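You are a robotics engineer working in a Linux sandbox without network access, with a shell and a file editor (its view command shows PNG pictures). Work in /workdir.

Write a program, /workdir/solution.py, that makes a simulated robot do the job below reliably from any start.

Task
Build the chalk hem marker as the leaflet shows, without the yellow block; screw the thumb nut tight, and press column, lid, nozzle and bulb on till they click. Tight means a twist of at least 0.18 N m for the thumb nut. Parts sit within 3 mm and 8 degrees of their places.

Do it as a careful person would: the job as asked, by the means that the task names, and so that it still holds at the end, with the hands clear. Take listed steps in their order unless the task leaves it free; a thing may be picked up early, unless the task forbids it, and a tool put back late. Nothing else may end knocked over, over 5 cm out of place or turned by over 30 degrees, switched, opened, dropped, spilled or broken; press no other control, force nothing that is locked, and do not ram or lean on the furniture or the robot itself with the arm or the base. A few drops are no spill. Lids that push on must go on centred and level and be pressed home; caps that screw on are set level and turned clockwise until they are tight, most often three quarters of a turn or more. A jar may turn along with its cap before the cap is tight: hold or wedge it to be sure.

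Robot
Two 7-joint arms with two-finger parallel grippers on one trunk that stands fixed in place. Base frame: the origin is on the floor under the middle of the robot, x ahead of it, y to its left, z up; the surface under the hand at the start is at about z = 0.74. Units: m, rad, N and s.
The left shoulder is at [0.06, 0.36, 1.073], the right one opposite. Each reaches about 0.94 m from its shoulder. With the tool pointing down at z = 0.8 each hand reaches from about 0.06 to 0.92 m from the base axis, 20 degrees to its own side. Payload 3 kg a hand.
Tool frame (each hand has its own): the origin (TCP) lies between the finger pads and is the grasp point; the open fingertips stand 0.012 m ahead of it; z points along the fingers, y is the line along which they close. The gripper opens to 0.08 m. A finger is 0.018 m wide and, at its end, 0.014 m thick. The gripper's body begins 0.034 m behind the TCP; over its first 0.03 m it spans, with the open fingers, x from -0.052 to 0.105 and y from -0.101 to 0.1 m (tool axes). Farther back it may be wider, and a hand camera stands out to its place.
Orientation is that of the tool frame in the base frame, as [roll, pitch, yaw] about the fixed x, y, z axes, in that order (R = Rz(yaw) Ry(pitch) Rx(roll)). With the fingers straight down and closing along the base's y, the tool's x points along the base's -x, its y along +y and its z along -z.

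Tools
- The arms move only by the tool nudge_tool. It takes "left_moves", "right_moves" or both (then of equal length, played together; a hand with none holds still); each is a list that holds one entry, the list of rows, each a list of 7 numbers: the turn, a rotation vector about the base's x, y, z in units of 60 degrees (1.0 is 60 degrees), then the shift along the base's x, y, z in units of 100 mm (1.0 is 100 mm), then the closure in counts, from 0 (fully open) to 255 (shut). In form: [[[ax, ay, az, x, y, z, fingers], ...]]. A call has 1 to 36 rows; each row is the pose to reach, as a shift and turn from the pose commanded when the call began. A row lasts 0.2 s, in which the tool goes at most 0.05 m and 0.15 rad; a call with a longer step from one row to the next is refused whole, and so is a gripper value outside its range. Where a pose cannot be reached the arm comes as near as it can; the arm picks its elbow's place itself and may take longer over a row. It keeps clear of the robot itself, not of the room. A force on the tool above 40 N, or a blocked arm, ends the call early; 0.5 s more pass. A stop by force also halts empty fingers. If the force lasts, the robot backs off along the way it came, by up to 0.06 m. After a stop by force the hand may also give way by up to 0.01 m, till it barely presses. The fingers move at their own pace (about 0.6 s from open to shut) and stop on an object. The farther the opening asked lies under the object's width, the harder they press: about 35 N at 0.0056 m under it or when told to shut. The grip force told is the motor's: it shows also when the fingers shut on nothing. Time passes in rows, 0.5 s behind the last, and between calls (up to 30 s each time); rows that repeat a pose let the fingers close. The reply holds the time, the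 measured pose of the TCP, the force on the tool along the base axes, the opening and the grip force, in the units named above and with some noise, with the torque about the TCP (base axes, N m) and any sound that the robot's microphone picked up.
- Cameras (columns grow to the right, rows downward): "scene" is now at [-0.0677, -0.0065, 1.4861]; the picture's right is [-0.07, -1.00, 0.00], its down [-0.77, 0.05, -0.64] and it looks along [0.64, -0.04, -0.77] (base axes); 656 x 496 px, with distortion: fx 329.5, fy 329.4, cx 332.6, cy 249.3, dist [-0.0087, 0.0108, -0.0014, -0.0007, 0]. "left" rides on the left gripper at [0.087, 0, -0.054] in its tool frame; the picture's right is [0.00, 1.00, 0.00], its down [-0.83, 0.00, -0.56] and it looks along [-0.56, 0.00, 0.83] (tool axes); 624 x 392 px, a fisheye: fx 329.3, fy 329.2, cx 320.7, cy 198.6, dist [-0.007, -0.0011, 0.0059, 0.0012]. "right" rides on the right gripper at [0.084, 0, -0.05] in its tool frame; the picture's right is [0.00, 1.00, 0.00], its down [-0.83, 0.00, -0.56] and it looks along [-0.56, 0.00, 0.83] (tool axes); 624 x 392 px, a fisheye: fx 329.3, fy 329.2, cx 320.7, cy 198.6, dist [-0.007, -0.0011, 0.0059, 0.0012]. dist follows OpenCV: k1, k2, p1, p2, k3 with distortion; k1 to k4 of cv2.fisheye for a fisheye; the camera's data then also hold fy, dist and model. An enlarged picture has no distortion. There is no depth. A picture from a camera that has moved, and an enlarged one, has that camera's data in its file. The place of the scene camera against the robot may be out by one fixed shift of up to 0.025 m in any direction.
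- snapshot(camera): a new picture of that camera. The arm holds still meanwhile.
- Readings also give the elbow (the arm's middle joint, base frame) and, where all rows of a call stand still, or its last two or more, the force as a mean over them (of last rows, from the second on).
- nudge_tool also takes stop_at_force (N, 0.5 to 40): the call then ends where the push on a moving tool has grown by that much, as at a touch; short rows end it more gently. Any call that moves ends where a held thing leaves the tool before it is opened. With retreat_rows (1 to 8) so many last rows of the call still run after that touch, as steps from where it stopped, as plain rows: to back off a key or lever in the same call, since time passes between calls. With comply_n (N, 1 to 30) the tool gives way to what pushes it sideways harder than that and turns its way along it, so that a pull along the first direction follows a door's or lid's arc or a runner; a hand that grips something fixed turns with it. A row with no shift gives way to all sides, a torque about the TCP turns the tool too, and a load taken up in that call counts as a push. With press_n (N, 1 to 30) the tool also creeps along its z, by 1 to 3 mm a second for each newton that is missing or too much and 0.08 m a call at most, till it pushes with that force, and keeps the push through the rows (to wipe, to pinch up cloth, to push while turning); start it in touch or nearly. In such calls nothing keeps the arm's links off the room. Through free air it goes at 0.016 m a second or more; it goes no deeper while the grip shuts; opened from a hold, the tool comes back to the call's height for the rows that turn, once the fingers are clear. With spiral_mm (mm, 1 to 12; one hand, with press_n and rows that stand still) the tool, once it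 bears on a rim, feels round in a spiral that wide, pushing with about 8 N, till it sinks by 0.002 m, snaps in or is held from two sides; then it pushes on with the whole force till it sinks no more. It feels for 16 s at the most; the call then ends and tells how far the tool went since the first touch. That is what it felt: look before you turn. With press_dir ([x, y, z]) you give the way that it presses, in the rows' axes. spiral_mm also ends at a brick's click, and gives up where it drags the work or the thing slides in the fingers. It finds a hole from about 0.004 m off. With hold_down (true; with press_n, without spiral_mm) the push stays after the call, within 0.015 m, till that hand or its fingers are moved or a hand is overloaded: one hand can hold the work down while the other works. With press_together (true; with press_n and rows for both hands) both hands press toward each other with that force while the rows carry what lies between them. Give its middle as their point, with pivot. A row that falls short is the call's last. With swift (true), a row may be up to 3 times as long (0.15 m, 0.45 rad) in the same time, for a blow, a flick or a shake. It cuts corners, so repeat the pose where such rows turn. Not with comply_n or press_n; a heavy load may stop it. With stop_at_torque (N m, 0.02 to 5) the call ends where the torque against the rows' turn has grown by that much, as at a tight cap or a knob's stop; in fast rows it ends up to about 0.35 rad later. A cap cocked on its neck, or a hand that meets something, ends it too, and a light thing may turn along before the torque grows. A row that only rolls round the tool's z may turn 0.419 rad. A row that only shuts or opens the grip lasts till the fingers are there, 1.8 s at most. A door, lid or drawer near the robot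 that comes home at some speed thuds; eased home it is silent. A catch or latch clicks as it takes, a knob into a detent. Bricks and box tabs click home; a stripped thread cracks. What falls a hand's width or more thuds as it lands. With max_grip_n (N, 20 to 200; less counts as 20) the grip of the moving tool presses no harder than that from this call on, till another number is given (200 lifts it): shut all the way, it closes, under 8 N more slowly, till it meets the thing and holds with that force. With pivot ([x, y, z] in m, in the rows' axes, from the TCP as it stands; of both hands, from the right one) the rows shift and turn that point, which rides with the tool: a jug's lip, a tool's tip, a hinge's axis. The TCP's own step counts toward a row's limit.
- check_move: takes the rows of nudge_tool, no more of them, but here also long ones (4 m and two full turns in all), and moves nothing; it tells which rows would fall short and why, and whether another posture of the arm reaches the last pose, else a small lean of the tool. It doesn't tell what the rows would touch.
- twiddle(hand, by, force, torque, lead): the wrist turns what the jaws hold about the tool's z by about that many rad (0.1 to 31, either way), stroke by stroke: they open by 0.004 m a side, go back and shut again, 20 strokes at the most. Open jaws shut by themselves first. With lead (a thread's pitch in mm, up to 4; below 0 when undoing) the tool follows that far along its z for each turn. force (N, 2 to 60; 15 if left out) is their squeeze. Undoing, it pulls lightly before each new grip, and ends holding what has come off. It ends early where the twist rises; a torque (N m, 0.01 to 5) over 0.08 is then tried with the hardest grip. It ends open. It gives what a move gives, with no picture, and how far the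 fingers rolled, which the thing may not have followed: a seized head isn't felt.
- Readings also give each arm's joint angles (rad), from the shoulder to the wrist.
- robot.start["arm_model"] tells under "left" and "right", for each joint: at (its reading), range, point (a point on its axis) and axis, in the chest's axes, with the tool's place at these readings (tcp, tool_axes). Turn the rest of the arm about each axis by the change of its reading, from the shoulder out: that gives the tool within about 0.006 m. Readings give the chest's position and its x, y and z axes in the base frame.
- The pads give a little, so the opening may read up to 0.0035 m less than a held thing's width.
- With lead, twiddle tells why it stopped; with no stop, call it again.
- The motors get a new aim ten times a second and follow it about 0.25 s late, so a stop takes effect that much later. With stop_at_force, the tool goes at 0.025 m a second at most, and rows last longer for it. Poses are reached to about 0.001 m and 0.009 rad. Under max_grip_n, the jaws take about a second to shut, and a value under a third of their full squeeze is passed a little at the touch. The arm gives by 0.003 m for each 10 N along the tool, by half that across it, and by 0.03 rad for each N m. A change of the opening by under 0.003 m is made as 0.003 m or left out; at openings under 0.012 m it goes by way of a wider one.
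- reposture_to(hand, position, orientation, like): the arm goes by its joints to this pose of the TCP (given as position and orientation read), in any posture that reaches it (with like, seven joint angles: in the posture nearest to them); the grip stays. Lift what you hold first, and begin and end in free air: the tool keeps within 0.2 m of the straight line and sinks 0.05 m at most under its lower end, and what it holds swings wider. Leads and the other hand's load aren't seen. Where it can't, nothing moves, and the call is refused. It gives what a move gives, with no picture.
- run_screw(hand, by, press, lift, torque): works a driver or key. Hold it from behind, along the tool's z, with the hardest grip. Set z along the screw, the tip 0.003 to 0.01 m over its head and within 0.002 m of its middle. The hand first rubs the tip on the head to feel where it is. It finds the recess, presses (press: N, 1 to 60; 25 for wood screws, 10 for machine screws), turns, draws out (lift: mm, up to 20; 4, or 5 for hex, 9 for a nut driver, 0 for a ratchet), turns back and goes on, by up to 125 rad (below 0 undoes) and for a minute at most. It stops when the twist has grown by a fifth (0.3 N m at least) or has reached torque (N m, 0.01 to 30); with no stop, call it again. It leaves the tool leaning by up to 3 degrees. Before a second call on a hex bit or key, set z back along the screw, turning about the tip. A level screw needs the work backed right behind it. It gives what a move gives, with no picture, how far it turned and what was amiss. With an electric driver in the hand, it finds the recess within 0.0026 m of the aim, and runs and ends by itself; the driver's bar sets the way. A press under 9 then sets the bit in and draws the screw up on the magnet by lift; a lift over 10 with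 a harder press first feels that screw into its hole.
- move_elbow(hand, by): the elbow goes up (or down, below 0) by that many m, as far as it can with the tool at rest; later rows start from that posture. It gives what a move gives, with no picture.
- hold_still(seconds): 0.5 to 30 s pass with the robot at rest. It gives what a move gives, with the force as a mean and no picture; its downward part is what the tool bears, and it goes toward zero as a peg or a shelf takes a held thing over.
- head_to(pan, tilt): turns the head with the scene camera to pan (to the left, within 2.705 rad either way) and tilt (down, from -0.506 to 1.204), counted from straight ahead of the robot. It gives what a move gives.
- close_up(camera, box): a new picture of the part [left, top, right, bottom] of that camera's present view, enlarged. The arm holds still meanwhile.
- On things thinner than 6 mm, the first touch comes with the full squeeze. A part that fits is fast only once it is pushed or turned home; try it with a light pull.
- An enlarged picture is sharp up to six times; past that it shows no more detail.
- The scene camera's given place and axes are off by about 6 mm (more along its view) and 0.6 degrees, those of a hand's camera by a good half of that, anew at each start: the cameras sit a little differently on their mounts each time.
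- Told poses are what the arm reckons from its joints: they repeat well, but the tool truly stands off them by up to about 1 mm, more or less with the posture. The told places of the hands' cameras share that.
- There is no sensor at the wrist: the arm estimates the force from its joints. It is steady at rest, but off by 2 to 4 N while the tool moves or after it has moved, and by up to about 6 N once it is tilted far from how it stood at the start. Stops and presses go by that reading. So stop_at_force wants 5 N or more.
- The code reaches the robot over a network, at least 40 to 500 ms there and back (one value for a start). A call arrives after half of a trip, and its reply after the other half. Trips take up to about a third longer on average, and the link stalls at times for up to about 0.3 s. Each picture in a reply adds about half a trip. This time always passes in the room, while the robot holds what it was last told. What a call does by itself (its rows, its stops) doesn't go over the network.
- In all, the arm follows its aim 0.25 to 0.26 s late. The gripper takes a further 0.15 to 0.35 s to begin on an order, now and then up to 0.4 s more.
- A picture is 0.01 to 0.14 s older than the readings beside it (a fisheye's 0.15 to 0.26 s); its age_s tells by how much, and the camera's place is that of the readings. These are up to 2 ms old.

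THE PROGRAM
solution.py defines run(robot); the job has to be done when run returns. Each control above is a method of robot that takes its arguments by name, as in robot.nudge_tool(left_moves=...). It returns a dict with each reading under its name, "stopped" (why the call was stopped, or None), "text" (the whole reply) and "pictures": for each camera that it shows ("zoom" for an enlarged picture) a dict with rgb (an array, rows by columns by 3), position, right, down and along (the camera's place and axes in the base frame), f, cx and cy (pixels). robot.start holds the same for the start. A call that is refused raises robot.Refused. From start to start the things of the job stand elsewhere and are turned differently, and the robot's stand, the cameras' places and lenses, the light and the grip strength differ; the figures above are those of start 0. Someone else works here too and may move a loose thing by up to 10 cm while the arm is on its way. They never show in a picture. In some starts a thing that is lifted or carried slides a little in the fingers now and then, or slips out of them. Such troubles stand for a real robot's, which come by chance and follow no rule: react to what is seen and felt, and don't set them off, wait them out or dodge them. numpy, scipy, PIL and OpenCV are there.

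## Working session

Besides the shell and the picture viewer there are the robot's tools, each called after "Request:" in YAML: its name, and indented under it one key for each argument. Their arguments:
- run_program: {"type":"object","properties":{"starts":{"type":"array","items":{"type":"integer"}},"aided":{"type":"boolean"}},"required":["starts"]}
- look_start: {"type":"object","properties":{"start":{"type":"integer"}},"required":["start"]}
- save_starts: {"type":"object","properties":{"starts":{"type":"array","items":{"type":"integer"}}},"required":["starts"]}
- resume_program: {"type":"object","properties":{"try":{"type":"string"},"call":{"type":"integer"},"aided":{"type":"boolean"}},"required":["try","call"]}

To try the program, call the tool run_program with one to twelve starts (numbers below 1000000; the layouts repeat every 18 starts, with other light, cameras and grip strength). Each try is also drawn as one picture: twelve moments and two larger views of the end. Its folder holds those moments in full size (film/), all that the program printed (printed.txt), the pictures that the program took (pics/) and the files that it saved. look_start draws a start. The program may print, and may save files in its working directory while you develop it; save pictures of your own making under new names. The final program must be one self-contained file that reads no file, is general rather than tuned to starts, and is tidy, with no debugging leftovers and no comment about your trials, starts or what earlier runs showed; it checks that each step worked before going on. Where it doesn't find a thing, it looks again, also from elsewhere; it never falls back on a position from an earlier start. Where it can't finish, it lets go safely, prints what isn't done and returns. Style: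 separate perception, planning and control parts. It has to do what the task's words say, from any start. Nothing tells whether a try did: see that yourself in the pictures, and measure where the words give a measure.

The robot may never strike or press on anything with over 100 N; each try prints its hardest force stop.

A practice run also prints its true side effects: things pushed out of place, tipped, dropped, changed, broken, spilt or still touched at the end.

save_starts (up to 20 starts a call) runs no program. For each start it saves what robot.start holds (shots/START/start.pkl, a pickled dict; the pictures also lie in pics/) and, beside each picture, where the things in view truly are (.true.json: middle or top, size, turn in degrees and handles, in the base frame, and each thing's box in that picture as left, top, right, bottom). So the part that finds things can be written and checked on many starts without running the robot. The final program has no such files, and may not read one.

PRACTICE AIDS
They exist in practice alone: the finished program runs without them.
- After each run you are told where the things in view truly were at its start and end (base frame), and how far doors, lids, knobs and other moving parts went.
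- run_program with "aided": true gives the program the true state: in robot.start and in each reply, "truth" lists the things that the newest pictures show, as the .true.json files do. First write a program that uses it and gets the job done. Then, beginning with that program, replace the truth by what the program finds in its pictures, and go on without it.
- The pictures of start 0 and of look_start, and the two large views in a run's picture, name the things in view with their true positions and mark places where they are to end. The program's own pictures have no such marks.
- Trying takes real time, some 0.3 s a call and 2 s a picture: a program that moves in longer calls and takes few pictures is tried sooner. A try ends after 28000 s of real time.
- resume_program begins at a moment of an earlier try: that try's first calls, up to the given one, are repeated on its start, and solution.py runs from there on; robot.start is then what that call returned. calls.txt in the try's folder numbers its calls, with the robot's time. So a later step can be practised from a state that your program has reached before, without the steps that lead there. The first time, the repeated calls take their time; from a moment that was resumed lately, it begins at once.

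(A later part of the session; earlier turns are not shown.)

```bash
cd /workdir && cat src/60_grasp.py
```

```text
# =============================================================================
# Planning: grips and transfers
# =============================================================================


BACK_OFF = 0.055                            # a part is looked at from this far behind its grasp
HOVER = 0.016                               # and held this far over its guide while that is looked at
RELEASE = 7 * MM                            # the fingers open by this much to let go
GOOD_ENOUGH, STOP_OVER = 3.0, 1.0           # costs: of a transfer that needs no better, and of setting a part down
CROSSING = 0.24                             # how far a hand goes over to the other hand's side


@dataclass
class Grip:
    tool: np.ndarray        # the tool's pose in the part's frame
    width: float
    cost: float


@dataclass
class Transfer:
    """One pick and one put: the tool's pose at the part, and the part's pose where it is let go."""
    hand: str
    grip: Grip
    pick: np.ndarray
    opening: float
    goal: np.ndarray
    final: bool
    cost: float


LEANS = sorted({sign * lean for lean in (0, 12, 22, 33, 45, 56, 68, 80, 90, 112, 135, 158) for sign in (1, -1)} | {180})


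@functools.lru_cache(None)
def grips_of(name):
    """The ways to hold a part: pinches, leans about the closing axis, and places of the pads."""
    step, shape, grips = STEP_OF[name], SHAPES[name], []
    for pinch, side, lean in itertools.product(step.pinches, (0, 180) if step.symmetry == 1 else (0,), LEANS):
        middle, half = (pinch.high + pinch.low) / 2, (pinch.high - pinch.low) / 2
        faces = frame(middle * MM * Z, turn((side + pinch.spin) * DEG * Z) @ turn(pinch.tip * DEG * X))
        patch = np.array([(x, 0, z) for x in np.linspace(-1, 1, 9) * pinch.breadth for z in np.arange(0.25 - half, half, 0.5)])
        rotation = turn(lean * DEG * Y) @ DOWN
        backs = (0, 3, 6, 9) if lean and pinch.breadth else (0, 3, 6) if lean else (0,)
        for depth, back in itertools.product(np.arange(-4, min(2 * half + 4, 20), 2 if half < 12 else 3), backs):
            tool = frame((half - depth) * MM * Z - (PAD_MIDDLE + back * MM) * rotation[:, 2], rotation)
            on_pad = np.abs(carry(inverse(tool), patch * MM) - PAD_MIDDLE * Z).max(1) < PAD_HALF - 0.5 * MM
            contact = on_pad.mean() * 2 * half * max(pinch.breadth * MM / PAD_HALF, 1)
            points = carry(inverse(faces @ tool), shape.points)
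            if (contact < 4.5 or box_distances(finger_boxes((pinch.width + 3) * MM), points).min() == 0
                    or box_distances(HAND_BODY, points).min() < 4 * MM):
                continue
            cost = 1.2 * ramp(contact, 12, 4) ** 2 + 0.006 * abs(lean) + 0.03 * back + 0.01 * depth + 1.0 * bool(pinch.tip)
            grips.append(Grip(faces @ tool, pinch.width * MM, cost))
    return grips


def posture_costs(model, tools, world, widths):
    """A first, cheap rating of many tool poses for one arm; infinite where they are out of the question."""
    slant = np.arccos(np.clip(-tools[:, 2, 2], -1, 1))
    side = np.sign(model.shoulder[1])
    costs = np.where((slant < 62 * DEG) & (side * tools[:, 1, 3] > -CROSSING), 0.8 * slant ** 2, np.inf)
    index = np.flatnonzero(np.isfinite(costs))
    if not len(index):
        return costs
    tips = np.repeat(box_corners(finger_boxes(0)[:2]).reshape(1, -1, 3), len(index), 0)
    tips[:, :, 1] += np.repeat([1, -1], 8) * widths[index, None] / 2
    body = np.r_[box_corners(HAND_BODY).reshape(-1, 3), carry(CAMERA_PLACE, box_corners(CAMERA_BOX)[0])]
    for corners, margin in ((tips, 1.2 * MM), (body[None], 5 * MM)):
        corners = corners @ tools[index, :3, :3].transpose(0, 2, 1) + tools[index, None, :3, 3]
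        costs[index[(corners[..., 2] - world.floor(corners)).min(1) < margin]] = np.inf
    index = np.flatnonzero(np.isfinite(costs))
    _, first, group = np.unique(model.cells(tools[index]), axis=0, return_index=True, return_inverse=True)
    if len(first):
        comfort = model.solve(tools[index[first]])[1][group.ravel()]
        costs[index] += np.where(comfort < 0, np.inf, 1.0 * ramp(comfort, 0.35, 0) ** 2)
    return costs + 1.0 * ramp(side * tools[:, 1, 3], -0.05, -CROSSING) + 1.5 * model.distrust(tools)


class End:
    """One end of a transfer: for each arm and grip, the best of the alike poses of the part there."""

    def __init__(self, models, world, name, parts, check):
        """parts[g] holds the part's poses to choose from for grip g; check rates a tool pose in full."""
        self.models, self.check, self.grips = models, check, grips_of(name)
        self.parts = parts
        self.tools = parts @ np.array([grip.tool for grip in self.grips])[:, None]
        widths = np.repeat([grip.width for grip in self.grips], parts.shape[1])
        self.bounds = {hand: posture_costs(model, self.tools.reshape(-1, 4, 4), world, widths).reshape(parts.shape[:2])
                       for hand, model in models.items()}

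    def best(self, hand, g, limit):
        """(cost, tool, part, opening) of the best choice that costs less than the limit, or None."""
        found = None
        for k in np.argsort(self.bounds[hand][g]):
            bound = self.bounds[hand][g, k]
            if not bound < limit:
                break
            cost, opening = self.check(self.models[hand], self.tools[g, k], self.grips[g])
            if bound + cost < limit:
                limit, found = bound + cost, (bound + cost, self.tools[g, k], self.parts[g, k], opening)
        return found


def way_cost(model, obstacles, tools, opening, finger_margin=1.2 * MM):
    """The cost of how near the hand comes to things at these poses; infinite if too near or out of reach."""
    fingers = body = 0.04
    for tool in tools:
        fingers, body = np.minimum((fingers, body), obstacles.room(tool, opening)[:2])
        if fingers < finger_margin or body < 1.5 * MM:
            return np.inf
    joints, comfort = map(np.array, zip(model.posture(tools[0]), model.posture(tools[-1])))
    if comfort.min() < 0 or obstacles.limb_room(model, joints).min() < 0:
        return np.inf
    return 0.5 * ramp(fingers, 4 * MM, 1 * MM) + 0.7 * ramp(body, 20 * MM, 2 * MM) ** 2


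def backed(tool, distance):
    return shifted(tool, -distance * tool[:3, 2])


def pick_cost(obstacles, model, tool, grip):
    """The cost of going in to a grasp, and the widest opening for which there is room."""
    for penalty, spare in ((0, 16 * MM), (0.25, 10 * MM), (0.8, 6 * MM)):
        cost = way_cost(model, obstacles, [backed(tool, d) for d in (0, 0.015, 0.035, BACK_OFF)], grip.width + spare)
        if np.isfinite(cost):
            return cost + penalty, grip.width + spare
    return np.inf, None


def pick_end(models, world, name, pose):
    check = functools.partial(pick_cost, Obstacles(world, [name]))
    parts = pose @ spins(STEP_OF[name].symmetry)
    return End(models, world, name, np.repeat(parts[None], len(grips_of(name)), 0), check)


def seat_end(models, world, name):
    step, obstacles = STEP_OF[name], Obstacles(world, [name])
    seat = seat_of(step, world)
    up, mouth = seat[:3, 2], carry(seat, step.entry * MM * Z)
    screens = world.bodies([name, step.on])

    def check(model, tool, grip):
        lifts = np.linspace(0, (step.entry - step.drop) * MM + HOVER, 4)
        cost = way_cost(model, obstacles, [shifted(tool, lift * up) for lift in lifts], grip.width + RELEASE, 0.8 * MM)
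        if np.isfinite(cost):
            eye = carry(shifted(tool, lifts[-1] * up), CAMERA_PLACE[:3, 3])
            cost += 1.0 * hidden(eye, mouth[None], screens)[0]
        return cost, grip.width + RELEASE

    parts = shifted(seat, step.drop * MM * up) @ spins(step.symmetry)
    return End(models, world, name, np.repeat(parts[None], len(grips_of(name)), 0), check)


def table_end(models, world, name, rests, leeway):
    """Setting a part down at one of the resting poses, or up to leeway off them about the closing axis."""
    shape, obstacles = SHAPES[name], Obstacles(world, [name])
    offs = sorted({0, leeway, -leeway}, key=abs)

    @functools.lru_cache(None)
    def choices(axis):
        poses = [turned(rest, turn(off * rest[:3, :3] @ axis), carry(rest, shape.middle)) for off in offs for rest in rests]
        return [world.rested(shape, pose) for pose in poses]

    def check(model, tool, grip):
        opening = min(grip.width + 2 * RELEASE, OPEN)
        return way_cost(model, obstacles, [tool, backed(tool, 0.025), backed(tool, BACK_OFF)], opening), opening

    parts = np.array([choices(tuple(grip.tool[:3, 1].round(3))) for grip in grips_of(name)])
    end = End(models, world, name, parts, check)
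    end.bounds = {hand: bounds + 0.8 * np.repeat(offs, len(rests)).astype(bool) for hand, bounds in end.bounds.items()}
    return end


def least_cost(pick, put):
    """What a transfer between two ends costs at the least."""
    own = np.array([grip.cost for grip in pick.grips])
    return min((own + pick.bounds[hand].min(1) + put.bounds[hand].min(1)).min() for hand in pick.bounds)


def join(pick, put, final, favoured=None, limit=8.0):
    """The cheapest transfer between two ends that costs less than the limit, or None."""
    options = [(grip.cost + 0.15 * (hand != favoured) + pick.bounds[hand][g].min() + put.bounds[hand][g].min(), hand, g)
               for hand in pick.bounds for g, grip in enumerate(pick.grips)]
    best = None
    for bound, hand, g in sorted(options):
        if not bound < limit - 0.1:
            break
        own = pick.grips[g].cost + 0.15 * (hand != favoured)
        there = put.best(hand, g, limit - own - pick.bounds[hand][g].min())
        here = there and pick.best(hand, g, limit - own - there[0])
        if here:
            limit = own + here[0] + there[0]
            best = Transfer(hand, pick.grips[g], here[1], here[3], there[2], final, limit)
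    return best


def free_spots(world, name, count=4):
    """Places on the board with room for a hand all round, the best first."""
    grid = np.array([(x, y, 0) for x in np.arange(-0.12, 0.121, 0.02) for y in np.arange(-0.34, 0.341, 0.02)])
    spots = carry(world.board, grid)
    points = np.concatenate([carry(pose, shape.points[::5]) for shape, pose in world.bodies([name])])
    height = points[:, 2] - world.board[2, 3]
    room = np.minimum(cKDTree(points[:, :2]).query(spots[:, :2])[0] - SHAPES[name].radius,
                      cKDTree(points[height > 0.045, :2]).query(spots[:, :2])[0] - 0.08 if height.max() > 0.045 else 1)
    worth = np.minimum(room, 0.07) - 0.1 * np.abs(spots[:, 0] - 0.5) - 0.1 * np.maximum(np.abs(spots[:, 1]) - 0.17, 0)
    worth -= 0.03 * np.linalg.norm(spots - world.middle(name), axis=1)
    chosen = []
    for k in np.argsort(-worth):
        if room[k] > 0.012 and all(np.linalg.norm(spots[k] - other) > 0.09 for other in chosen):
            chosen.append(spots[k])
    return chosen[:count]


def adapted(transfer, model, world, name):
    """The same transfer for the part's corrected pose, or None if it no longer suits."""
    was = transfer.pick @ inverse(transfer.grip.tool)
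    pose = alike(name, world.poses[name], was)
    if angle_between(pose[:3, 2], was[:3, 2]) > 15 * DEG:
        return None
    obstacles = Obstacles(world, [name])
    for rise in (0, 1 * MM, 2 * MM):
        pick = shifted(pose @ transfer.grip.tool, rise * Z)
        cost, opening = pick_cost(obstacles, model, pick, transfer.grip)
        if np.isfinite(cost):
            return replace(transfer, pick=pick, opening=opening, grip=replace(transfer.grip, tool=inverse(pose) @ pick))
    return None


def rests_at(world, name, spot, rotation, count=12):
    """Poses in which a part rests at a spot, in so many steps of yaw."""
    shape = SHAPES[name]
    rest = world.rested(shape, frame(spot - rotation @ shape.middle, rotation))
    return [turned(rest, spin[:3, :3], spot) for spin in spins(count)]


def plan_transfer(models, world, name, favoured=None):
    """The next transfer of a part: to its seat, else to stand it up on the board, else to lay it down afresh."""
    step, pose = STEP_OF[name], world.poses[name]
    pick, seat = pick_end(models, world, name, pose), seat_end(models, world, name)
    best = join(pick, seat, True, favoured)
    if best and best.cost < GOOD_ENOUGH:
        return best
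    least, spots, stands = best.cost if best else np.inf, free_spots(world, name), []
    for spot in spots if name != "bulb" else []:
        stands.append(table_end(models, world, name, rests_at(world, name, spot, np.eye(3)), step.righting * DEG))
        first = join(pick, stands[-1], False, favoured)
        if first:
            upright = world.rested(SHAPES[name], level(first.goal))
            second = join(pick_end(models, world, name, upright), seat, True, first.hand)
            if second and first.cost + second.cost + STOP_OVER < least:
                best, least = first, first.cost + second.cost + STOP_OVER
        if least < 2 * GOOD_ENOUGH and best is first:
            break
    if best and least < 3 * GOOD_ENOUGH:
        return best
    lying = max(attitudes(name), key=lambda rotation: rotation[2] @ pose[2, :3])
    onward = [seat] + stands[:1]
    for spot in spots:
        rests = rests_at(world, name, spot, lying, 8)
        picks = [pick_end(models, world, name, rest) for rest in rests]
        for k in np.argsort([min(least_cost(again, end) for end in onward) for again in picks]):
            second = next(filter(None, (join(picks[k], end, True, limit=5.0) for end in onward)), None)
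            first = second and join(pick, table_end(models, world, name, list(rests[k] @ spins(step.symmetry)), 15 * DEG),
                                    False, favoured)
            if first:
                return first
    return best
```

```bash
cd /workdir && cat src/70_control.py src/80_look.py
```

```text
# =============================================================================
# Control
# =============================================================================

CALL_ROWS, CALL_TURN = 36, 2.6      # the most that one call takes
SETTLE = 4                          # rows of rest before a picture
LIGHT, HARD = 20, 200               # limits (N) to the grip


class Trouble(Exception):
    """A step did not go as planned; the message says how."""


def camera_pose(picture):
    axes = np.array([picture["right"], picture["down"], picture["along"]], float).T
    return frame(picture["position"], Rotation.from_matrix(axes).as_matrix())


class Link:
    """The robot, with its latest readings."""

    def __init__(self, robot):
        self.robot, self.readings = robot, robot.start
        self.sounds = []        # all that was heard so far

    def call(self, name, **arguments):
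        try:
            reply = getattr(self.robot, name)(**arguments)
        except self.robot.Refused as refusal:
            raise Trouble(f"{name} was refused: {refusal}") from refusal
        if "left_position" in reply:
            self.readings = reply
        if reply.get("heard"):
            self.sounds.append(str(reply["heard"]))
        return reply

    def clicked(self, since):
        """Whether a click is among the sounds from this one on."""
        return any("snap" in sound or "click" in sound for sound in self.sounds[since:])


class Camera:
    """Takes enlarged pictures; told is its nominal mount, and mount the calibrated one."""

    def __init__(self, link, name, told):
        self.link, self.name = link, name
        self.lens = link.robot.start["pictures"][name]
        self.told = self.mount = told
        self.grey = np.full(3, 128.0)

    def pixels(self, local):
        """Where points in the camera's frame fall in its whole picture, near enough to aim by."""
        off_axis = np.linalg.norm(local[:, :2], axis=1, keepdims=True)
        angle = np.arctan2(off_axis, local[:, 2:])
        radius = angle if self.lens.get("model") == "fisheye" else np.tan(np.minimum(angle, 1.4))
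        return self.lens["f"] * radius * local[:, :2] / np.maximum(off_axis, 1e-9) + (self.lens["cx"], self.lens["cy"])

    def picture(self, carrier, points, border=8):
        """A View that shows the points; carrier is the pose of what the camera rides on."""
        size = np.array(self.lens["rgb"].shape[1::-1])
        pixels = np.clip(self.pixels(carry(inverse(carrier @ self.mount), points)), 0, size)
        half = np.maximum(np.ptp(pixels, axis=0) / 2 + border, size.max() / 13)
        middle = np.clip((pixels.min(0) + pixels.max(0)) / 2, 20, size - 20)
        box = np.r_[np.maximum(middle - half, 0), np.minimum(middle + half, size)]
        picture = self.link.call("close_up", camera=self.name, box=[int(round(v)) for v in box])["pictures"]["zoom"]
        return View(picture, camera_pose(picture) @ inverse(self.told), self.mount, self.grey)


class Arm:
    """One arm with its hand and the hand's camera."""

    def __init__(self, link, hand):
        self.link, self.hand = link, hand
        start = link.robot.start
        self.model = ArmModel(start["arm_model"][hand], np.array(start["chest position"]))
        self.camera = Camera(link, hand, inverse(self.tool) @ camera_pose(start["pictures"][hand]))
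        self.aim = self.tool        # the pose last commanded
        self.opening = self.gap     # the opening last commanded
        self.squeeze = HARD         # the most that the fingers may press
        self.cargo = None           # the shape of what it holds, and that part's pose in the tool's frame
        self.lost_at = None         # where a part last slipped out
        self.parking = frame((0.43, np.sign(self.model.shoulder[1]) * 0.54, 1.04), DOWN)

    def reading(self, name):
        return self.link.readings[f"{self.hand}_{name}"]

    @property
    def tool(self):
        return frame(self.reading("position"), Rotation.from_euler("xyz", self.reading("orientation")).as_matrix())

    @property
    def gap(self):
        return self.reading("finger_gap")

    @property
    def joints(self):
        return np.array(self.reading("joint angles"))

    @property
    def parked(self):
        return np.linalg.norm((self.tool - self.parking)[:3, 3]) < 0.03

    def rows(self, poses):
        closure = int(round(255 * (1 - np.clip(self.opening / OPEN, 0, 1))))
        return [[*(turn_vector(pose[:3, :3] @ self.aim[:3, :3].T) / (60 * DEG)).round(5).tolist(),
                 *((pose[:3, 3] - self.aim[:3, 3]) / 0.1).round(5).tolist(), closure] for pose in poses]

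    def follow(self, poses, settle=0, **options):
        """Runs through the poses, then rests for settle rows; gives the last reply."""
        poses = list(poses) + [poses[-1]] * settle
        while poses:
            turns = [np.linalg.norm(turn_vector(pose[:3, :3] @ self.aim[:3, :3].T)) for pose in poses[:CALL_ROWS]]
            count = next((k for k, angle in enumerate(turns) if angle > CALL_TURN), len(turns))
            batch, poses = poses[:count], poses[count:]
            reply = self.link.call("nudge_tool", **{f"{self.hand}_moves": [self.rows(batch)]}, **options)
            cut_short = reply["stopped"] or not self.near(batch[-1])
            self.aim = self.tool if cut_short else batch[-1]
            if self.cargo and (self.gap < 3 * MM or "left the tool" in (reply["stopped"] or "")):
                self.cargo, self.lost_at = None, self.tool[:3, 3]
                raise Trouble(f"the part slipped out of the {self.hand} hand")
            if cut_short:
                break
        return reply

    def glide(self, goal, step=0.015, settle=0):
        """Goes straight to a pose through free air."""
        if self.follow(straight(self.aim, goal, step), settle)["stopped"]:
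            raise Trouble(f"the {self.hand} hand was stopped on its way")

    def near(self, pose, shift=0.012, angle=0.07):
        tool = self.tool
        return (np.linalg.norm(tool[:3, 3] - pose[:3, 3]) < shift
                and np.linalg.norm(turn_vector(tool[:3, :3] @ pose[:3, :3].T)) < angle)

    def creep(self, goal, force, step=4 * MM):
        """Goes slowly toward a pose; tells whether it met something on the way."""
        return bool(self.follow(straight(self.aim, goal, step), 1, stop_at_force=force)["stopped"])

    def feel(self):
        """Bears down on a rim and feels round for the way in."""
        self.follow([self.aim] * 3, press_n=10, press_dir=[0, 0, -1], spiral_mm=4)
        self.aim = self.tool

    def trim(self, pose):
        """Goes to a pose close by, and takes out what the arm falls short of it."""
        self.glide(pose, 0.01, SETTLE)
        error = (pose - self.tool)[:3, 3]
        if np.linalg.norm(error) > 0.8 * MM:
            self.follow([shifted(self.aim, error)], SETTLE)
            self.aim = pose

    def roll(self, angle, step=0.4):
        """Waits for the fingers, then turns the tool about its own z."""
        angles = np.linspace(0, angle, int(np.ceil(abs(angle) / step)) + 1)
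        if self.follow([self.aim @ frame(rotation=turn(a * Z)) for a in angles], max_grip_n=self.squeeze)["stopped"]:
            raise Trouble(f"the {self.hand} hand was stopped in its turn")

    def wind_back(self, stroke):
        """Turns the tool to where it has room for a clockwise stroke."""
        model = self.model
        self.roll(model.roll_sign * (model.roll_range.mean() - self.joints[6]) - stroke / 2)

    def set_fingers(self, opening):
        self.opening = opening
        self.follow([self.aim], settle=1, max_grip_n=self.squeeze)

    def picture(self, points, border=8):
        view = self.camera.picture(self.tool, points, border)
        view.hand_bodies = hand_bodies(view.tool, self.gap)
        return view


class Rig:
    """Both arms, moved one at a time and clear of all that is known of the table."""

    def __init__(self, robot):
        self.link = Link(robot)
        self.arms = {hand: Arm(self.link, hand) for hand in HANDS}
        self.models = {hand: arm.model for hand, arm in self.arms.items()}
        self.scene = Camera(self.link, "scene", camera_pose(robot.start["pictures"]["scene"]))
        self.world = World(frame((0.6, 0, BOARD_TOP)))

    def arm_for(self, point):
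        """The arm that is out already if the point is near the middle, else the one on its side."""
        busy = [arm for arm in self.arms.values() if not arm.parked and abs(point[1]) < 0.1]
        return busy[0] if busy else self.arms["left" if point[1] > 0 else "right"]

    def go(self, arm, goal):
        """Takes a hand to a pose and lets it come to rest there; the other hand is parked first."""
        self.park(but=arm)
        self.travel(arm, goal, SETTLE)

    def park(self, but=None):
        for arm in self.arms.values():
            if arm is not but and not arm.parked:
                self.travel(arm, arm.parking, 1, 0.03)

    def travel(self, arm, goal, settle, tolerance=1.5 * MM):
        for _ in range(3):
            rows = plan_route(arm.model, arm.joints, arm.aim, goal, Obstacles(self.world), arm.gap, arm.cargo)
            if rows is None and not (arm.parked or goal is arm.parking):
                self.travel(arm, arm.parking, 1, 0.03)
                continue
            if rows is None:
                break
            if arm.follow(rows, settle)["stopped"]:
                raise Trouble(f"the {arm.hand} hand was stopped on its way")
            if arm.near(goal, tolerance, max(7 * tolerance, 0.02)):
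                return
            arm.aim, tolerance = arm.tool, tolerance + 1 * MM
        arm.model.shunned.append(goal)
        raise Trouble(f"the {arm.hand} hand finds no way to where it is needed")


# =============================================================================
# Looking: cameras taken to where they see what is wanted
# =============================================================================

def box_points(middle, half):
    return middle + np.array(list(itertools.product((-1, 1), repeat=3))) * half


def levelled(board):
    return frame((*board[:2, 3], BOARD_TOP), turn(heading(board) * Z))


class Lookout:
    """Keeps the world up to date."""

    def __init__(self, rig):
        self.rig, self.world = rig, rig.world
        self.false_leads = {name: [] for name in SYMMETRY}     # where a part seemed to be and was not

    def overview(self):
        """A sharp view of the whole table from the scene camera."""
        self.rig.park()
        regions = [box_points((0.125, 0, 0), (0.375, 0.5, 0)) + np.repeat([0, 0.28], 4)[:, None] * Z]
        regions += [box_points((x, y, 0), (0.15, 0.17, 0)) for x in (-0.12, 0.12) for y in (0.33, 0, -0.33)]
        view = mosaic([self.rig.scene.picture(np.eye(4), carry(self.world.board, region), 2) for region in regions])
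        view.grey = self.rig.scene.grey = board_grey(view, self.world)
        return view

    def survey(self):
        """Finds the board, the leaflet and the parts, and brings the three cameras to agree."""
        world, scene = self.world, self.rig.scene
        self.rig.park()
        rough = find_board(scene.picture(np.eye(4), box_points((0.62, 0, BOARD_TOP), (0.32, 0.62, 0)))).pose
        world.move(levelled(rough) @ inverse(world.board))
        view = self.overview()
        board = find_board(view).pose
        world.move(levelled(board) @ inverse(world.board))
        scene.mount = view.mount = world.board @ inverse(board) @ scene.mount
        world.poses["leaflet"] = find_leaflet(view, world)[0]
        find_parts(view, world, list(SYMMETRY), world.board[:3, 3])
        if "base" not in world.poses:
            raise Trouble("the base is not in sight")
        self.register()

    def register(self):
        """Calibrates the hands' cameras, and moves the world to where they see the base and the board."""
        world, views = self.world, []
        for arm in self.rig.arms.values():
            self.view_from(world.middle("base"), 0.27, ["base"], [view.camera[:3, 2] for view in views], arm=arm)
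            wide = arm.picture(carry(world.board, box_points((0, 0, 0), (0.17, 0.41, 0))))
            arm.camera.grey = wide.grey = board_grey(wide, world)
            self.calibrate(arm)
            wide.mount = arm.camera.mount
            close = arm.picture(box_points(world.middle("base"), (0.11, 0.11, 0.01)))
            views += [wide, close]
        found = locate("base", close, world)
        if not found:
            raise Trouble("the hands do not see the base")
        slack = [3 * MM] * 3 + [0.1 * DEG, 0.1 * DEG, 2 * DEG]
        base = fit_pose(SHAPES["base"], frame(found.pose[:3, 3], turn(heading(found.pose) * Z)),
                        views[1::2], slack, world.screens(["base"])).pose
        motion = frame(base[:3, 3] - world.poses["base"][:3, 3])
        motion[2, 3] = base[2, 3] - world.board[2, 3]
        board = fit_pose(BOARD, motion @ world.board, [without_lines(view, 5) for view in views[::2]],
                         [1 * MM] * 3 + [0.1 * DEG, 0.1 * DEG, 1 * DEG], world.bodies(), 6 * MM, pivot=carry(inverse(world.board), base[:3, 3])).pose
        motion = turned(motion, turn((heading(board) - heading(world.board)) * Z), base[:3, 3])
        world.move(motion)
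        world.poses["base"] = frame(base[:3, 3], turn(heading(base) * Z))
        self.rig.scene.mount = motion @ self.rig.scene.mount

    def calibrate(self, arm):
        views = [arm.picture(carry(arm.tool, box_points((0, y, 0.002), (0.012, 0.012, 0.012))), 14) for y in (-0.045, 0.045)]
        for view in views:
            view.tool, view.hand_bodies = np.eye(4), []
        fit = calibrate_mount(views)
        NOTE(f"{arm.hand} camera: support {fit.support:.2f}", ((inverse(arm.camera.told) @ fit.pose)[:3, 3] / MM).round(1))
        arm.camera.mount = fit.pose

    def refresh(self):
        """Finds the marker and the loose parts anew; what has not moved keeps its finer pose."""
        world, view = self.world, self.overview()
        bare = world.without(set(SYMMETRY) - set(world.built))
        base = Finder(view, bare.without(["base"]), world.middle("base")).again("base", world.poses["base"])
        if base.score < SURE:
            other = locate("base", view, world.without(set(SYMMETRY) - {"base"}))
            base = other if other and other.score > base.score else base
        if base.score > SIGHTED and apart("base", base.pose, world.poses["base"]) > 4 * MM:
            world.correct("base", base.pose)
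        loose = [name for name in SYMMETRY if name not in world.built]
        before, trusted = {name: world.poses.pop(name) for name in loose if name in world.poses}, set(loose) - world.doubtful
        found = find_parts(view, world, loose, world.board[:3, 3])
        for name, pose in before.items():
            if name in found and apart(name, found[name].pose, pose) < 5 * MM and name in trusted:
                world.poses[name] = pose
                world.doubtful.discard(name)
            elif name not in found or (name in trusted and found[name].score < SURE):
                world.poses[name] = pose
                world.doubtful.add(name)
        NOTE("refresh", round(base.score, 2), {name: (round(s.score, 2), name in before and round(apart(name, s.pose, before[name]) / MM)) for name, s in found.items()}, "missing", [name for name in loose if name not in world.poses])
        DRAW(view, world.bodies(), "refresh")

    def search(self, name):
        """Looks for a part that the scene camera does not show: where it fell, round the marker, then all over the table."""
        world = self.world
        spots = [np.r_[arm.lost_at[:2], world.board[2, 3]] for arm in self.rig.arms.values() if arm.lost_at is not None]
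        spots += [world.middle("base")] * 3
        close = len(spots)
        spots += list(carry(world.board, [(x, y, 0) for y in (0.2, 0.42, -0.2, -0.42, 0) for x in (-0.07, 0.2)]))
        sides = []
        for k, spot in enumerate(spots):
            try:
                arm = self.view_from(spot, 0.26, list(world.poses), sides if k < close else (), (40 if k < close else 25) * DEG)
                view = arm.picture(box_points(spot, (0.17, 0.17, 0)))
                sides.append(view.camera[:3, 2])
                lead = Finder(view, world, spot).search([name]).get(name)
                NOTE("search", lead and (round(lead.score, 2), lead.middle.round(3)))
                DRAW(view, world.bodies() + ([(SHAPES[name], lead.pose)] if lead else []), "search")
                if lead and all(np.linalg.norm(lead.middle - other) > 0.01 for other in self.false_leads[name]):
                    world.poses[name] = lead.pose
                    world.doubtful.add(name)
                    self.study(name)
                    return
            except Trouble:
                continue
        self.false_leads[name].clear()
        raise Trouble(f"the {name} is nowhere to be seen")

    def close_view(self, arm, name):
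        return arm.picture(box_points(self.world.middle(name), np.array([1, 1, 0.4]) * (SHAPES[name].radius + 0.02)), 0)

    def study(self, name):
        """Looks at a loose part from two sides, to be sure of how it lies."""
        world, views, guesses = self.world, [], []
        for _ in range(2):
            arm = self.view_from(world.middle(name), 0.13 + SHAPES[name].radius, [name],
                                 [view.camera[:3, 2] for view in views], 40 * DEG)
            views.append(self.close_view(arm, name))
            sighting = locate(name, views[-1], world)
            if sighting:
                world.poses[name] = sighting.pose
                guesses.append(sighting.pose)
        pairs = [[fit_freely(name, guess, view, world) for view in views] for guess in guesses]
        pair = max(pairs, key=lambda pair: sum(sighting.score for sighting in pair), default=[])
        NOTE("study", name, [[(round(s.score, 2), round(angle_between(s.pose[:3, 2], Z) / DEG)) for s in pair] for pair in pairs], pair and DELTA(pair[0].pose, pair[1].pose))
        for view, s in zip(views, pair):
            DRAW(view, [(SHAPES[name], s.pose)], f"study {name} {s.score:.2f}")
        if not pair or max(sighting.score for sighting in pair) < 0.5:
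            self.false_leads[name].append(world.middle(name))
            del world.poses[name]
            raise Trouble(f"the {name} is not where it seemed to be")
        best, other = sorted(pair, key=lambda sighting: -sighting.score)
        agree = other.score > 0.5 and apart(name, best.pose, other.pose) < 5 * MM
        world.poses[name] = midway(name, best.pose, other.pose) if agree else best.pose
        world.doubtful.discard(name)

    def inspect(self, arm, name):
        """Measures a loose part and its neighbours from where the hand is."""
        world, shape, before = self.world, SHAPES[name], self.world.poses[name]
        view = self.close_view(arm, name)
        sighting = locate(name, view, world)
        NOTE("inspect", name, sighting and (round(sighting.score, 2), ((sighting.middle - world.middle(name)) / MM).round(1), round(angle_between(sighting.pose[:3, 2], Z) / DEG, 1)))
        if not sighting:
            DRAW(view, world.bodies(), f"{name} gone")
            del world.poses[name]
            raise Trouble(f"the {name} is not where it was")
        world.poses[name] = pose = sighting.pose
        rest = lying_flat(name, pose, world)
        if rest is not None:
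            world.poses[name] = anchored(settled(name, pose), rest, shape.middle, view)
        elif apart(name, pose, before) < 5 * MM:
            world.poses[name] = anchored(pose, before, shape.middle, view, None)
        else:
            world.doubtful.add(name)
        DRAW(view, world.bodies(), f"{name} {sighting.score:.2f}")
        near = [other for other in SYMMETRY if other in world.poses and other not in world.built + [name]
                and np.linalg.norm(world.middle(other) - world.middle(name)) < SHAPES[other].radius + 0.07]
        if near:
            view = arm.picture(np.concatenate([carry(world.poses[other], SHAPES[other].corners) for other in near]), 25)
            for other in near:
                seen = Finder(view, world.without([other]), world.middle(other)).again(other, world.poses[other])
                if seen.score > SURE:
                    world.poses[other] = seen.pose

    def sight_held(self, arm, name):
        """Measures how a part sits between the fingers; tells whether it shows there."""
        shape, hold = arm.cargo
        core = shape.corners[np.linalg.norm(shape.corners[:, :2], axis=1) < 0.04]
        view = arm.picture(carry(arm.tool @ hold, core), 22)
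        held = fit_held(name, hold, view, self.world.screens())
        NOTE("held", name, round(held.support, 2), DELTA(hold, held.pose))
        DRAW(view, [(shape, view.tool @ held.pose)], f"{name} {held.support:.2f}")
        if held.support > SIGHTED:
            arm.cargo = shape, held.pose
        return held.support > SIGHTED

    def sight_seat(self, arm, step, hover):
        """Measures a held part and what takes it, from near a pose that hovers over its seat."""
        world, guides = self.world, guide_spots(step, self.world)
        spots = np.concatenate(list(guides.values()))
        self.rig.go(arm, plan_sight(arm.model, arm.camera.mount, hover, spots, Obstacles(world), world.bodies(guides),
                                    arm.gap, arm.cargo))
        if not self.sight_held(arm, step.name):
            raise Trouble(f"the {step.name} does not show between the fingers")
        view = arm.picture(np.r_[spots, spots - 0.02 * Z], 25)
        view.hand_bodies.append((arm.cargo[0], view.tool @ arm.cargo[1]))
        for name, points in guides.items():
            guide = fit_built(name, world.poses[name], points.mean(0), view, world.screens([name]))
            NOTE("guide", name, round(guide.support, 2), guide.count, DELTA(world.poses[name], guide.pose))
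            if guide.support < SIGHTED:
                DRAW(view, world.bodies(), f"{name} gone")
                raise Trouble(f"the {name} is not where it was")
            if name == next(iter(guides)):
                world.correct(name, guide.pose)
            world.poses[name] = guide.pose
        DRAW(view, world.bodies(), f"guide {guide.support:.2f}")

    def look_at_guide(self, step):
        """Looks for a part on its own guide. Gives the arm that looked, and whether the part is down in its place."""
        world, shape, seat = self.world, SHAPES[step.name], seat_of(step, self.world)
        top = shifted(seat, step.entry * MM * Z)
        arm = self.view_from(carry((seat + top) / 2, shape.middle), 0.13 + shape.radius + step.entry * MM / 2,
                             [step.name, step.on], slant=40 * DEG)
        view = arm.picture(np.r_[carry(seat, shape.corners), carry(top, shape.corners)], 25)
        sighting = fit_on_guide(step, seat, view, world.screens([step.name]))
        NOTE("on guide", round(sighting.score, 2), DELTA(seat, sighting.pose))
        DRAW(view, world.bodies([step.name]) + [(shape, sighting.pose)], f"{step.name} on guide {sighting.score:.2f}")
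        if sighting.score < 0.55:
            return arm, False
        seated = (sighting.pose - seat)[2, 3] < step.reach - step.drop * MM + 1.5 * MM
        world.poses[step.name] = shifted(sighting.pose, (seat - sighting.pose)[2, 3] * seated * Z)
        world.doubtful.discard(step.name)
        return arm, seated

    def check_seat(self, arm, step):
        """Whether a part that was let go sits in its place, as seen from where the hand is."""
        world, shape = self.world, SHAPES[step.name]
        seat = world.poses[step.name]
        view = arm.picture(carry(seat, shape.corners), 25)
        slack = [1 * MM, 1 * MM, 2 * MM, 2 * DEG, 2 * DEG, 0.01 * DEG if step.symmetry == ROUND else 3 * DEG]
        fit = fit_pose(shape, seat, [view], slack, world.screens([step.name]), 2.5 * MM)
        score = rate(step.name, fit.pose, view, world.screens([step.name]))
        NOTE("seated", step.name, round(fit.support, 2), round(score, 2), fit.count, DELTA(seat, fit.pose))
        DRAW(view, world.bodies([step.name]) + [(shape, fit.pose)], f"{step.name} seated {fit.support:.2f}")
        found = anchored(fit.pose, seat, shape.middle, view)
        if (score < SIGHTED or np.linalg.norm((found - seat)[:2, 3]) > 4 * MM or abs((fit.pose - seat)[2, 3]) > 4 * MM
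                or angle_between(fit.pose[:3, 2], Z) > 6 * DEG):
            return False
        world.poses[step.name] = turned(found, swing(found[:3, 2], Z), carry(found, shape.middle))
        world.poses[step.name][2, 3] = seat[2, 3]
        return True

    def view_from(self, target, distance, subjects, avoid=(), slant=34 * DEG, arm=None):
        """Takes a hand to where its camera sees a target on the subjects; gives its arm."""
        first = arm or self.rig.arm_for(target)
        for arm in [first] + [other for other in self.rig.arms.values() if other is not first and arm is None]:
            pose = plan_view(arm.model, arm.camera.mount, arm.tool, target, distance, Obstacles(self.world),
                             self.world.bodies(subjects), OPEN, avoid, slant)
            if pose is not None:
                arm.opening = OPEN
                self.rig.go(arm, pose)
                return arm
        raise Trouble(f"no hand has a view of the {subjects[0]}")
```

```bash
cd /workdir && cat src/85_handle.py src/90_job.py dev/tail.py
```

```text
# =============================================================================
# Handling
# =============================================================================

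TOUCH = 8               # the force (N) that counts as meeting something
PRESSES = (22, 32)      # the forces (N) with which a click is sought
TIGHT = 0.18            # the twist (N m) that the nut has to bear
STROKE = 4.4            # the turn (rad) of one stroke on the nut
NUT_GAP = 0.042         # the opening of the fingers between strokes


class Handler:
    """Picks parts up, puts them down and fits them."""

    def __init__(self, rig, lookout):
        self.rig, self.lookout, self.world = rig, lookout, rig.world
        self.fast = set()       # the parts that have clicked or are tight

    def approach(self, name):
        """Plans a transfer and brings the open hand behind its grasp, with the part seen from there."""
        world, transfer = self.world, None
        for _ in range(5):
            if name not in world.poses:
                self.lookout.search(name)
            if name in world.doubtful:
                self.lookout.study(name)
                transfer = None
            busy = next((hand for hand, arm in self.rig.arms.items() if not arm.parked), None)
            transfer = transfer or plan_transfer(self.rig.models, world, name, busy)
            if not transfer:
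                world.doubtful.add(name)
                raise Trouble(f"there is no way to take the {name}")
            arm = self.rig.arms[transfer.hand]
            NOTE("plan", name, transfer.hand, transfer.final, round(transfer.cost, 1), "slant", round(angle_between(transfer.pick[:3, 2], -Z) / DEG), round(angle_between((transfer.goal @ transfer.grip.tool)[:3, 2], -Z) / DEG), "tcp", (transfer.grip.tool[:3, 3] / MM).round(1))
            arm.opening = transfer.opening
            self.rig.go(arm, backed(transfer.pick, BACK_OFF))
            self.lookout.inspect(arm, name)
            transfer = adapted(transfer, arm.model, world, name)
            if transfer and name not in world.doubtful and arm.near(backed(transfer.pick, BACK_OFF), 0.012, 0.15):
                return transfer
        raise Trouble(f"the {name} does not keep still")

    def grasp(self, arm, name, transfer):
        arm.opening = transfer.opening
        arm.glide(backed(transfer.pick, BACK_OFF - 0.01), 0.02)
        blocked = arm.creep(transfer.pick, TOUCH) and not arm.near(transfer.pick, 2 * MM)
        if not blocked:
            arm.set_fingers(0)
        NOTE("grasp", name, blocked, arm.gap, arm.reading("finger_force"), DELTA(transfer.pick, arm.tool))
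        if blocked or not -GIVE.get(name, 3 * MM) < arm.gap - transfer.grip.width < 2 * MM:
            self.release(arm, transfer.opening, backed(arm.aim, BACK_OFF))
            arm.model.shunned.append(transfer.pick)
            self.world.doubtful.add(name)
            raise Trouble(f"the fingers did not close on the {name}")
        short = carry(inverse(arm.tool), transfer.pick[:3, 3]) * (1, 0, 1)
        arm.cargo = SHAPES[name], shifted(inverse(transfer.grip.tool), short)
        del self.world.poses[name]
        self.fast.discard(name)
        arm.glide(shifted(arm.aim, 0.012 * Z), 0.006)

    def release(self, arm, opening, retreat):
        arm.cargo = None
        arm.set_fingers(opening)
        arm.glide(retreat, settle=SETTLE)

    def set_down(self, arm, name, goal):
        """Puts the held part down at a pose on the board, or as near to it as it comes."""
        shape = SHAPES[name]
        self.rig.go(arm, shifted(goal, 0.02 * Z) @ inverse(arm.cargo[1]))
        self.lookout.sight_held(arm, name)
        tool = goal @ inverse(arm.cargo[1])
        arm.glide(shifted(tool, 0.012 * Z), 0.01)
        touched = arm.creep(shifted(tool, -3 * MM * Z), 6, 1.5 * MM)
        NOTE("set down", touched, DELTA(tool, arm.tool))
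        self.world.poses[name] = pose = self.world.rested(shape, settled(name, arm.tool @ arm.cargo[1]))
        if pose[2, 2] < 0.99:
            self.world.doubtful.add(name)
        self.release(arm, min(arm.gap + 2 * RELEASE, OPEN), backed(arm.aim, BACK_OFF))

    def fit(self, arm, step, transfer):
        """Brings the held part onto its guide and down it, presses it if it clicks, and lets go."""
        world, entry = self.world, step.entry * MM

        def seat():
            return nearest_spin(seat_of(step, world), step.symmetry, transfer.goal)

        def tool_at(height):
            return shifted(seat(), height * Z) @ inverse(arm.cargo[1])

        heard = len(self.rig.link.sounds)
        for _ in range(3):
            self.lookout.sight_seat(arm, step, tool_at(entry + HOVER))
            arm.glide(tool_at(entry + HOVER), 0.01)
            arm.trim(tool_at(entry + 3 * MM))
            if self.insert(arm, step, tool_at(0)):
                break
            arm.glide(shifted(arm.aim, (tool_at(entry + HOVER) - arm.aim)[2, 3] * Z), 0.005)
        else:
            arm.model.shunned.append(tool_at(0))
            raise Trouble(f"the {step.name} did not go in")
        if step.fixing == "clicks":
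            self.press(arm, step, heard)
        clear = shifted(arm.aim, (tool_at(entry + HOVER + 0.015) - arm.aim)[2, 3] * Z)
        world.poses[step.name] = seat()
        self.release(arm, transfer.grip.width + RELEASE, clear)

    def finish(self, arm, step):
        """Makes a part that was let go on its guide fast, and sees that it sits in its place."""
        try:
            if step.fixing == "screws" and step.name not in self.fast:
                self.screw(arm, step)
            if step.fixing == "clicks" and step.name not in self.fast:
                self.press_on_top(arm, step)
            if not self.lookout.check_seat(arm, step):
                raise Trouble(f"the {step.name} does not sit in its place")
        except Trouble:
            del self.world.poses[step.name]
            raise
        self.world.built.append(step.name)

    def insert(self, arm, step, home):
        """Lowers the held part along its guide toward the tool pose home; tells whether it went in."""
        def height():
            return (arm.tool - home)[2, 3]

        lowest = step.drop * MM if step.drop else -4 * MM
        for feels in range(3):
            if feels:
                arm.feel()
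                NOTE("feel", DELTA(home, arm.tool), EXTRA(self.rig.link.readings))
            if height() > lowest + 1 * MM and not (feels and height() < step.reach):
                met = arm.creep(shifted(arm.aim, (lowest - height()) * Z), TOUCH, 2 * MM)
                NOTE("down", met, DELTA(home, arm.tool), arm.reading("wrist_force"), self.rig.link.readings.get("heard"))
            if height() < step.reach:
                return True
            if feels and height() > (step.entry - 2) * MM:
                break
        return False

    def press(self, arm, step, heard):
        """Pushes straight down, each time harder, till a click is among the sounds from the given one on."""
        for force in PRESSES:
            before = arm.tool
            arm.creep(shifted(arm.aim, -0.018 * Z), force, 1 * MM)
            NOTE("press", force, DELTA(before, arm.tool), arm.reading("wrist_force"), self.rig.link.readings.get("heard"))
            if self.rig.link.clicked(heard):
                self.fast.add(step.name)
                return

    def press_on_top(self, arm, step):
        """Presses a part home with the shut fingers."""
        heard, top = len(self.rig.link.sounds), self.top_of(step)
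        pose = plan_upright(arm.model, arm.tool, top + (FINGERTIP + 5 * MM) * Z, Obstacles(self.world, [step.name]), 0)
        if pose is None:
            raise Trouble(f"the {step.name} cannot be pressed from above")
        arm.opening = 0
        self.rig.go(arm, shifted(pose, 0.02 * Z))
        arm.creep(shifted(pose, -8 * MM * Z), TOUCH, 2 * MM)
        self.press(arm, step, heard)
        arm.opening = 0.04
        arm.glide(shifted(pose, 0.04 * Z), settle=SETTLE)

    def screw(self, arm, step):
        """Runs the nut that sits on its stud down with a light grip, and tightens it."""
        seat = self.world.poses[step.name]
        pose = plan_upright(arm.model, arm.tool, seat[:3, 3] + (FINGERTIP + 2.5 * MM) * Z, Obstacles(self.world), NUT_GAP)
        if pose is None:
            raise Trouble("the nut cannot be reached from above")
        arm.opening = NUT_GAP
        self.rig.go(arm, shifted(pose, 0.025 * Z))
        try:
            if arm.creep(pose, TOUCH):
                raise Trouble("the fingers do not get round the nut")
            for strokes in (8, 1, 1, 1, 1, 2, 2):
                for _ in range(strokes):
                    arm.wind_back(STROKE)
                    self.twist(arm, STROKE, LIGHT)
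                if self.tighten(arm):
                    self.fast.add(step.name)
                    return
            raise Trouble("the nut did not get tight")
        finally:
            self.release(arm, NUT_GAP, shifted(arm.aim, 0.04 * Z))

    def twist(self, arm, angle, squeeze):
        """One clockwise stroke. Gives the twist that the nut bears at its end: the torque that goes as the fingers open."""
        arm.opening, arm.squeeze = 0, squeeze
        arm.roll(angle, angle / 3 if squeeze == HARD else 0.4)
        gap, loaded = arm.gap, arm.reading("ft_torque")[2]
        arm.squeeze = HARD
        arm.set_fingers(NUT_GAP)
        NOTE("twist", angle, gap, round(loaded - arm.reading("ft_torque")[2], 2), arm.tool[:3, 3].round(4), self.rig.link.readings.get("heard"))
        if abs(gap - STEP_OF["nut"].pinches[0].width * MM) > 2.5 * MM:
            raise Trouble("the nut is not between the fingers")
        return loaded - arm.reading("ft_torque")[2]

    def tighten(self, arm):
        """Short, slow strokes with the hardest grip; tells whether two of them found the nut tight."""
        arm.wind_back(STROKE)
        twists = [self.twist(arm, 0.16, HARD) for _ in range(2)]
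        while len(twists) < 10 and max(twists) > TIGHT / 2 and sorted(twists)[-2] < 1.4 * TIGHT:
            twists.append(self.twist(arm, 0.16, HARD))
        return sorted(twists)[-2] >= TIGHT

    def top_of(self, step):
        return carry(self.world.poses[step.name], SHAPES[step.name].corners[:, 2].max() * Z)


# =============================================================================
# The job
# =============================================================================

TRIES = 8       # how often a step is begun anew


class Job:
    def __init__(self, robot):
        self.rig = Rig(robot)
        self.world = self.rig.world
        self.lookout = Lookout(self.rig)
        self.handler = Handler(self.rig, self.lookout)
        self.taken = None       # the part that was picked up last, and where it lay

    def build(self):
        self.lookout.survey()
        for step in STEPS:
            self.do(step)
        self.rig.park()

    def do(self, step):
        troubled = False
        for _ in range(TRIES):
            try:
                if troubled:
                    self.recover(step)
                troubled = False
                if step.name not in self.world.built:
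                    self.transfer(step)
                if step.name in self.world.built:
                    return
            except Trouble as trouble:
                print(f"Looking again: {trouble}.")
                NOTE("TROUBLE", trouble)
                troubled = True
        raise Trouble(f"the {step.name} could not be fitted")

    def transfer(self, step):
        """Takes a step's part, and fits it or sets it down for a better grip."""
        transfer = self.handler.approach(step.name)
        arm = self.rig.arms[transfer.hand]
        self.taken = step.name, transfer.pick @ inverse(transfer.grip.tool)
        self.handler.grasp(arm, step.name, transfer)
        if transfer.final:
            self.handler.fit(arm, step, transfer)
            self.handler.finish(arm, step)
        else:
            self.handler.set_down(arm, step.name, transfer.goal)

    def recover(self, step):
        """Empties the hands and looks at everything anew; a part that has got to its place is finished there."""
        self.put_back()
        self.lookout.refresh()
        if step.name not in self.world.poses or step.name in self.world.doubtful:
            arm, seated = self.lookout.look_at_guide(step)
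            if seated:
                self.handler.finish(arm, step)

    def put_back(self):
        for arm in self.rig.arms.values():
            if arm.cargo:
                self.handler.set_down(arm, *self.taken)


def run(robot):
    try:
        Job(robot).build()
    except Trouble as trouble:
        print(f"Not done: {trouble}.")




# ---- development only ----
import pickle as _pickle, time as _time, traceback as _tb
class _Recorder:
    def __init__(s, robot):
        s._r=robot; s.start=robot.start; s.Refused=robot.Refused; s.log=[]; s.base=0; s.t0=_time.time()
    def __getattr__(s,name):
        f=getattr(s._r,name)
        def g(**k):
            try: r=f(**k)
            except s.Refused as e:
                s.log.append((name,k,str(e))); raise
            q=dict(r); q['pictures']={c:{a:b for a,b in p.items() if a!='rgb'} for c,p in r.get('pictures',{}).items()}
            s.log.append((name,k,q))
            if r.get('clock',0)>_CAP: raise SystemError('time cap')
            return r
        return g
_run=run
_CAP=1150
TRIES=5
def run(robot):
    rec=_Recorder(robot)
    globals()['REC']=rec
    try: _run(rec)
    finally:
        _pickle.dump((rec.start,rec.log),open('log.pkl','wb'))
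        print('real %.0f s, cpu %.0f s'%(_time.time()-rec.t0,_time.process_time()))
_N=[0]
def NOTE(*a):
    with open('notes.txt','a') as f: print('[%d]'%(len(REC.log)+REC.base),*a,file=f)
def DELTA(a,b):
    return 'd%s r%s'%(' '.join('%.1f'%v for v in (b-a)[:3,3]*1e3),' '.join('%.1f'%v for v in turn_vector(b[:3,:3]@a[:3,:3].T)/DEG))
def EXTRA(r): return {k:(v[:70] if isinstance(v,str) and k=='stopped' and 'force on the tool changed' in v else v) for k,v in r.items() if not k.startswith(('left_','right_','chest','head','pictures','text','clock','truth','stopped in','left joints','right joints')) and v is not None}
SOUND=EXTRA
def DRAW(view,bodies,label):
    im=np.ascontiguousarray(np.clip(view.image*1.2,0,255).astype(np.uint8))
    for i,(sh,T) in enumerate(bodies):
        if len(sh.edge_ends)<3 or sh is SHAPES['leaflet'] or not view.inside(view.project(carry(T,sh.probes))).any(): continue
        l=outline(sh,T,view,[b for j,b in enumerate(bodies) if j!=i],count=150)
        for q,r in zip(l.pixels,l.rim): cv2.circle(im,(int(q[0]*16),int(q[1]*16)),16,(0,255,0) if r else (255,0,255),-1,cv2.LINE_AA,4)
    im=np.ascontiguousarray(im[::-1,::-1]); cv2.putText(im,label,(5,28),0,.9,(255,255,0),2,cv2.LINE_AA)
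    cv2.imwrite('d%03d_%d.jpg'%(len(REC.log)+REC.base,_N[0]),im[...,::-1]); _N[0]+=1
_do=Job.do
def _do_marked(self,step):
    r=self.rig
    st=dict(start=r.link.robot.start,readings={k:v for k,v in r.link.readings.items() if k!='pictures'},board=r.world.board,poses=r.world.poses,built=r.world.built,doubtful=r.world.doubtful,scene=(r.scene.mount,r.scene.grey),
        arms={h:(a.camera.mount,a.camera.grey,a.aim,a.opening) for h,a in r.arms.items()},call=len(REC.log)+REC.base)
    if step.name in r.world.built: return
    if 1:
        _pickle.dump(st,open('cp_%s.pkl'%step.name.split()[0],'wb')); NOTE('=====',step.name,'t=%.0f'%r.link.readings['clock'])
    _do(self,step)
Job.do=_do_marked
def _RESUME_HOOK(job,st): pass
np.set_printoptions(legacy='1.25',suppress=True)
```

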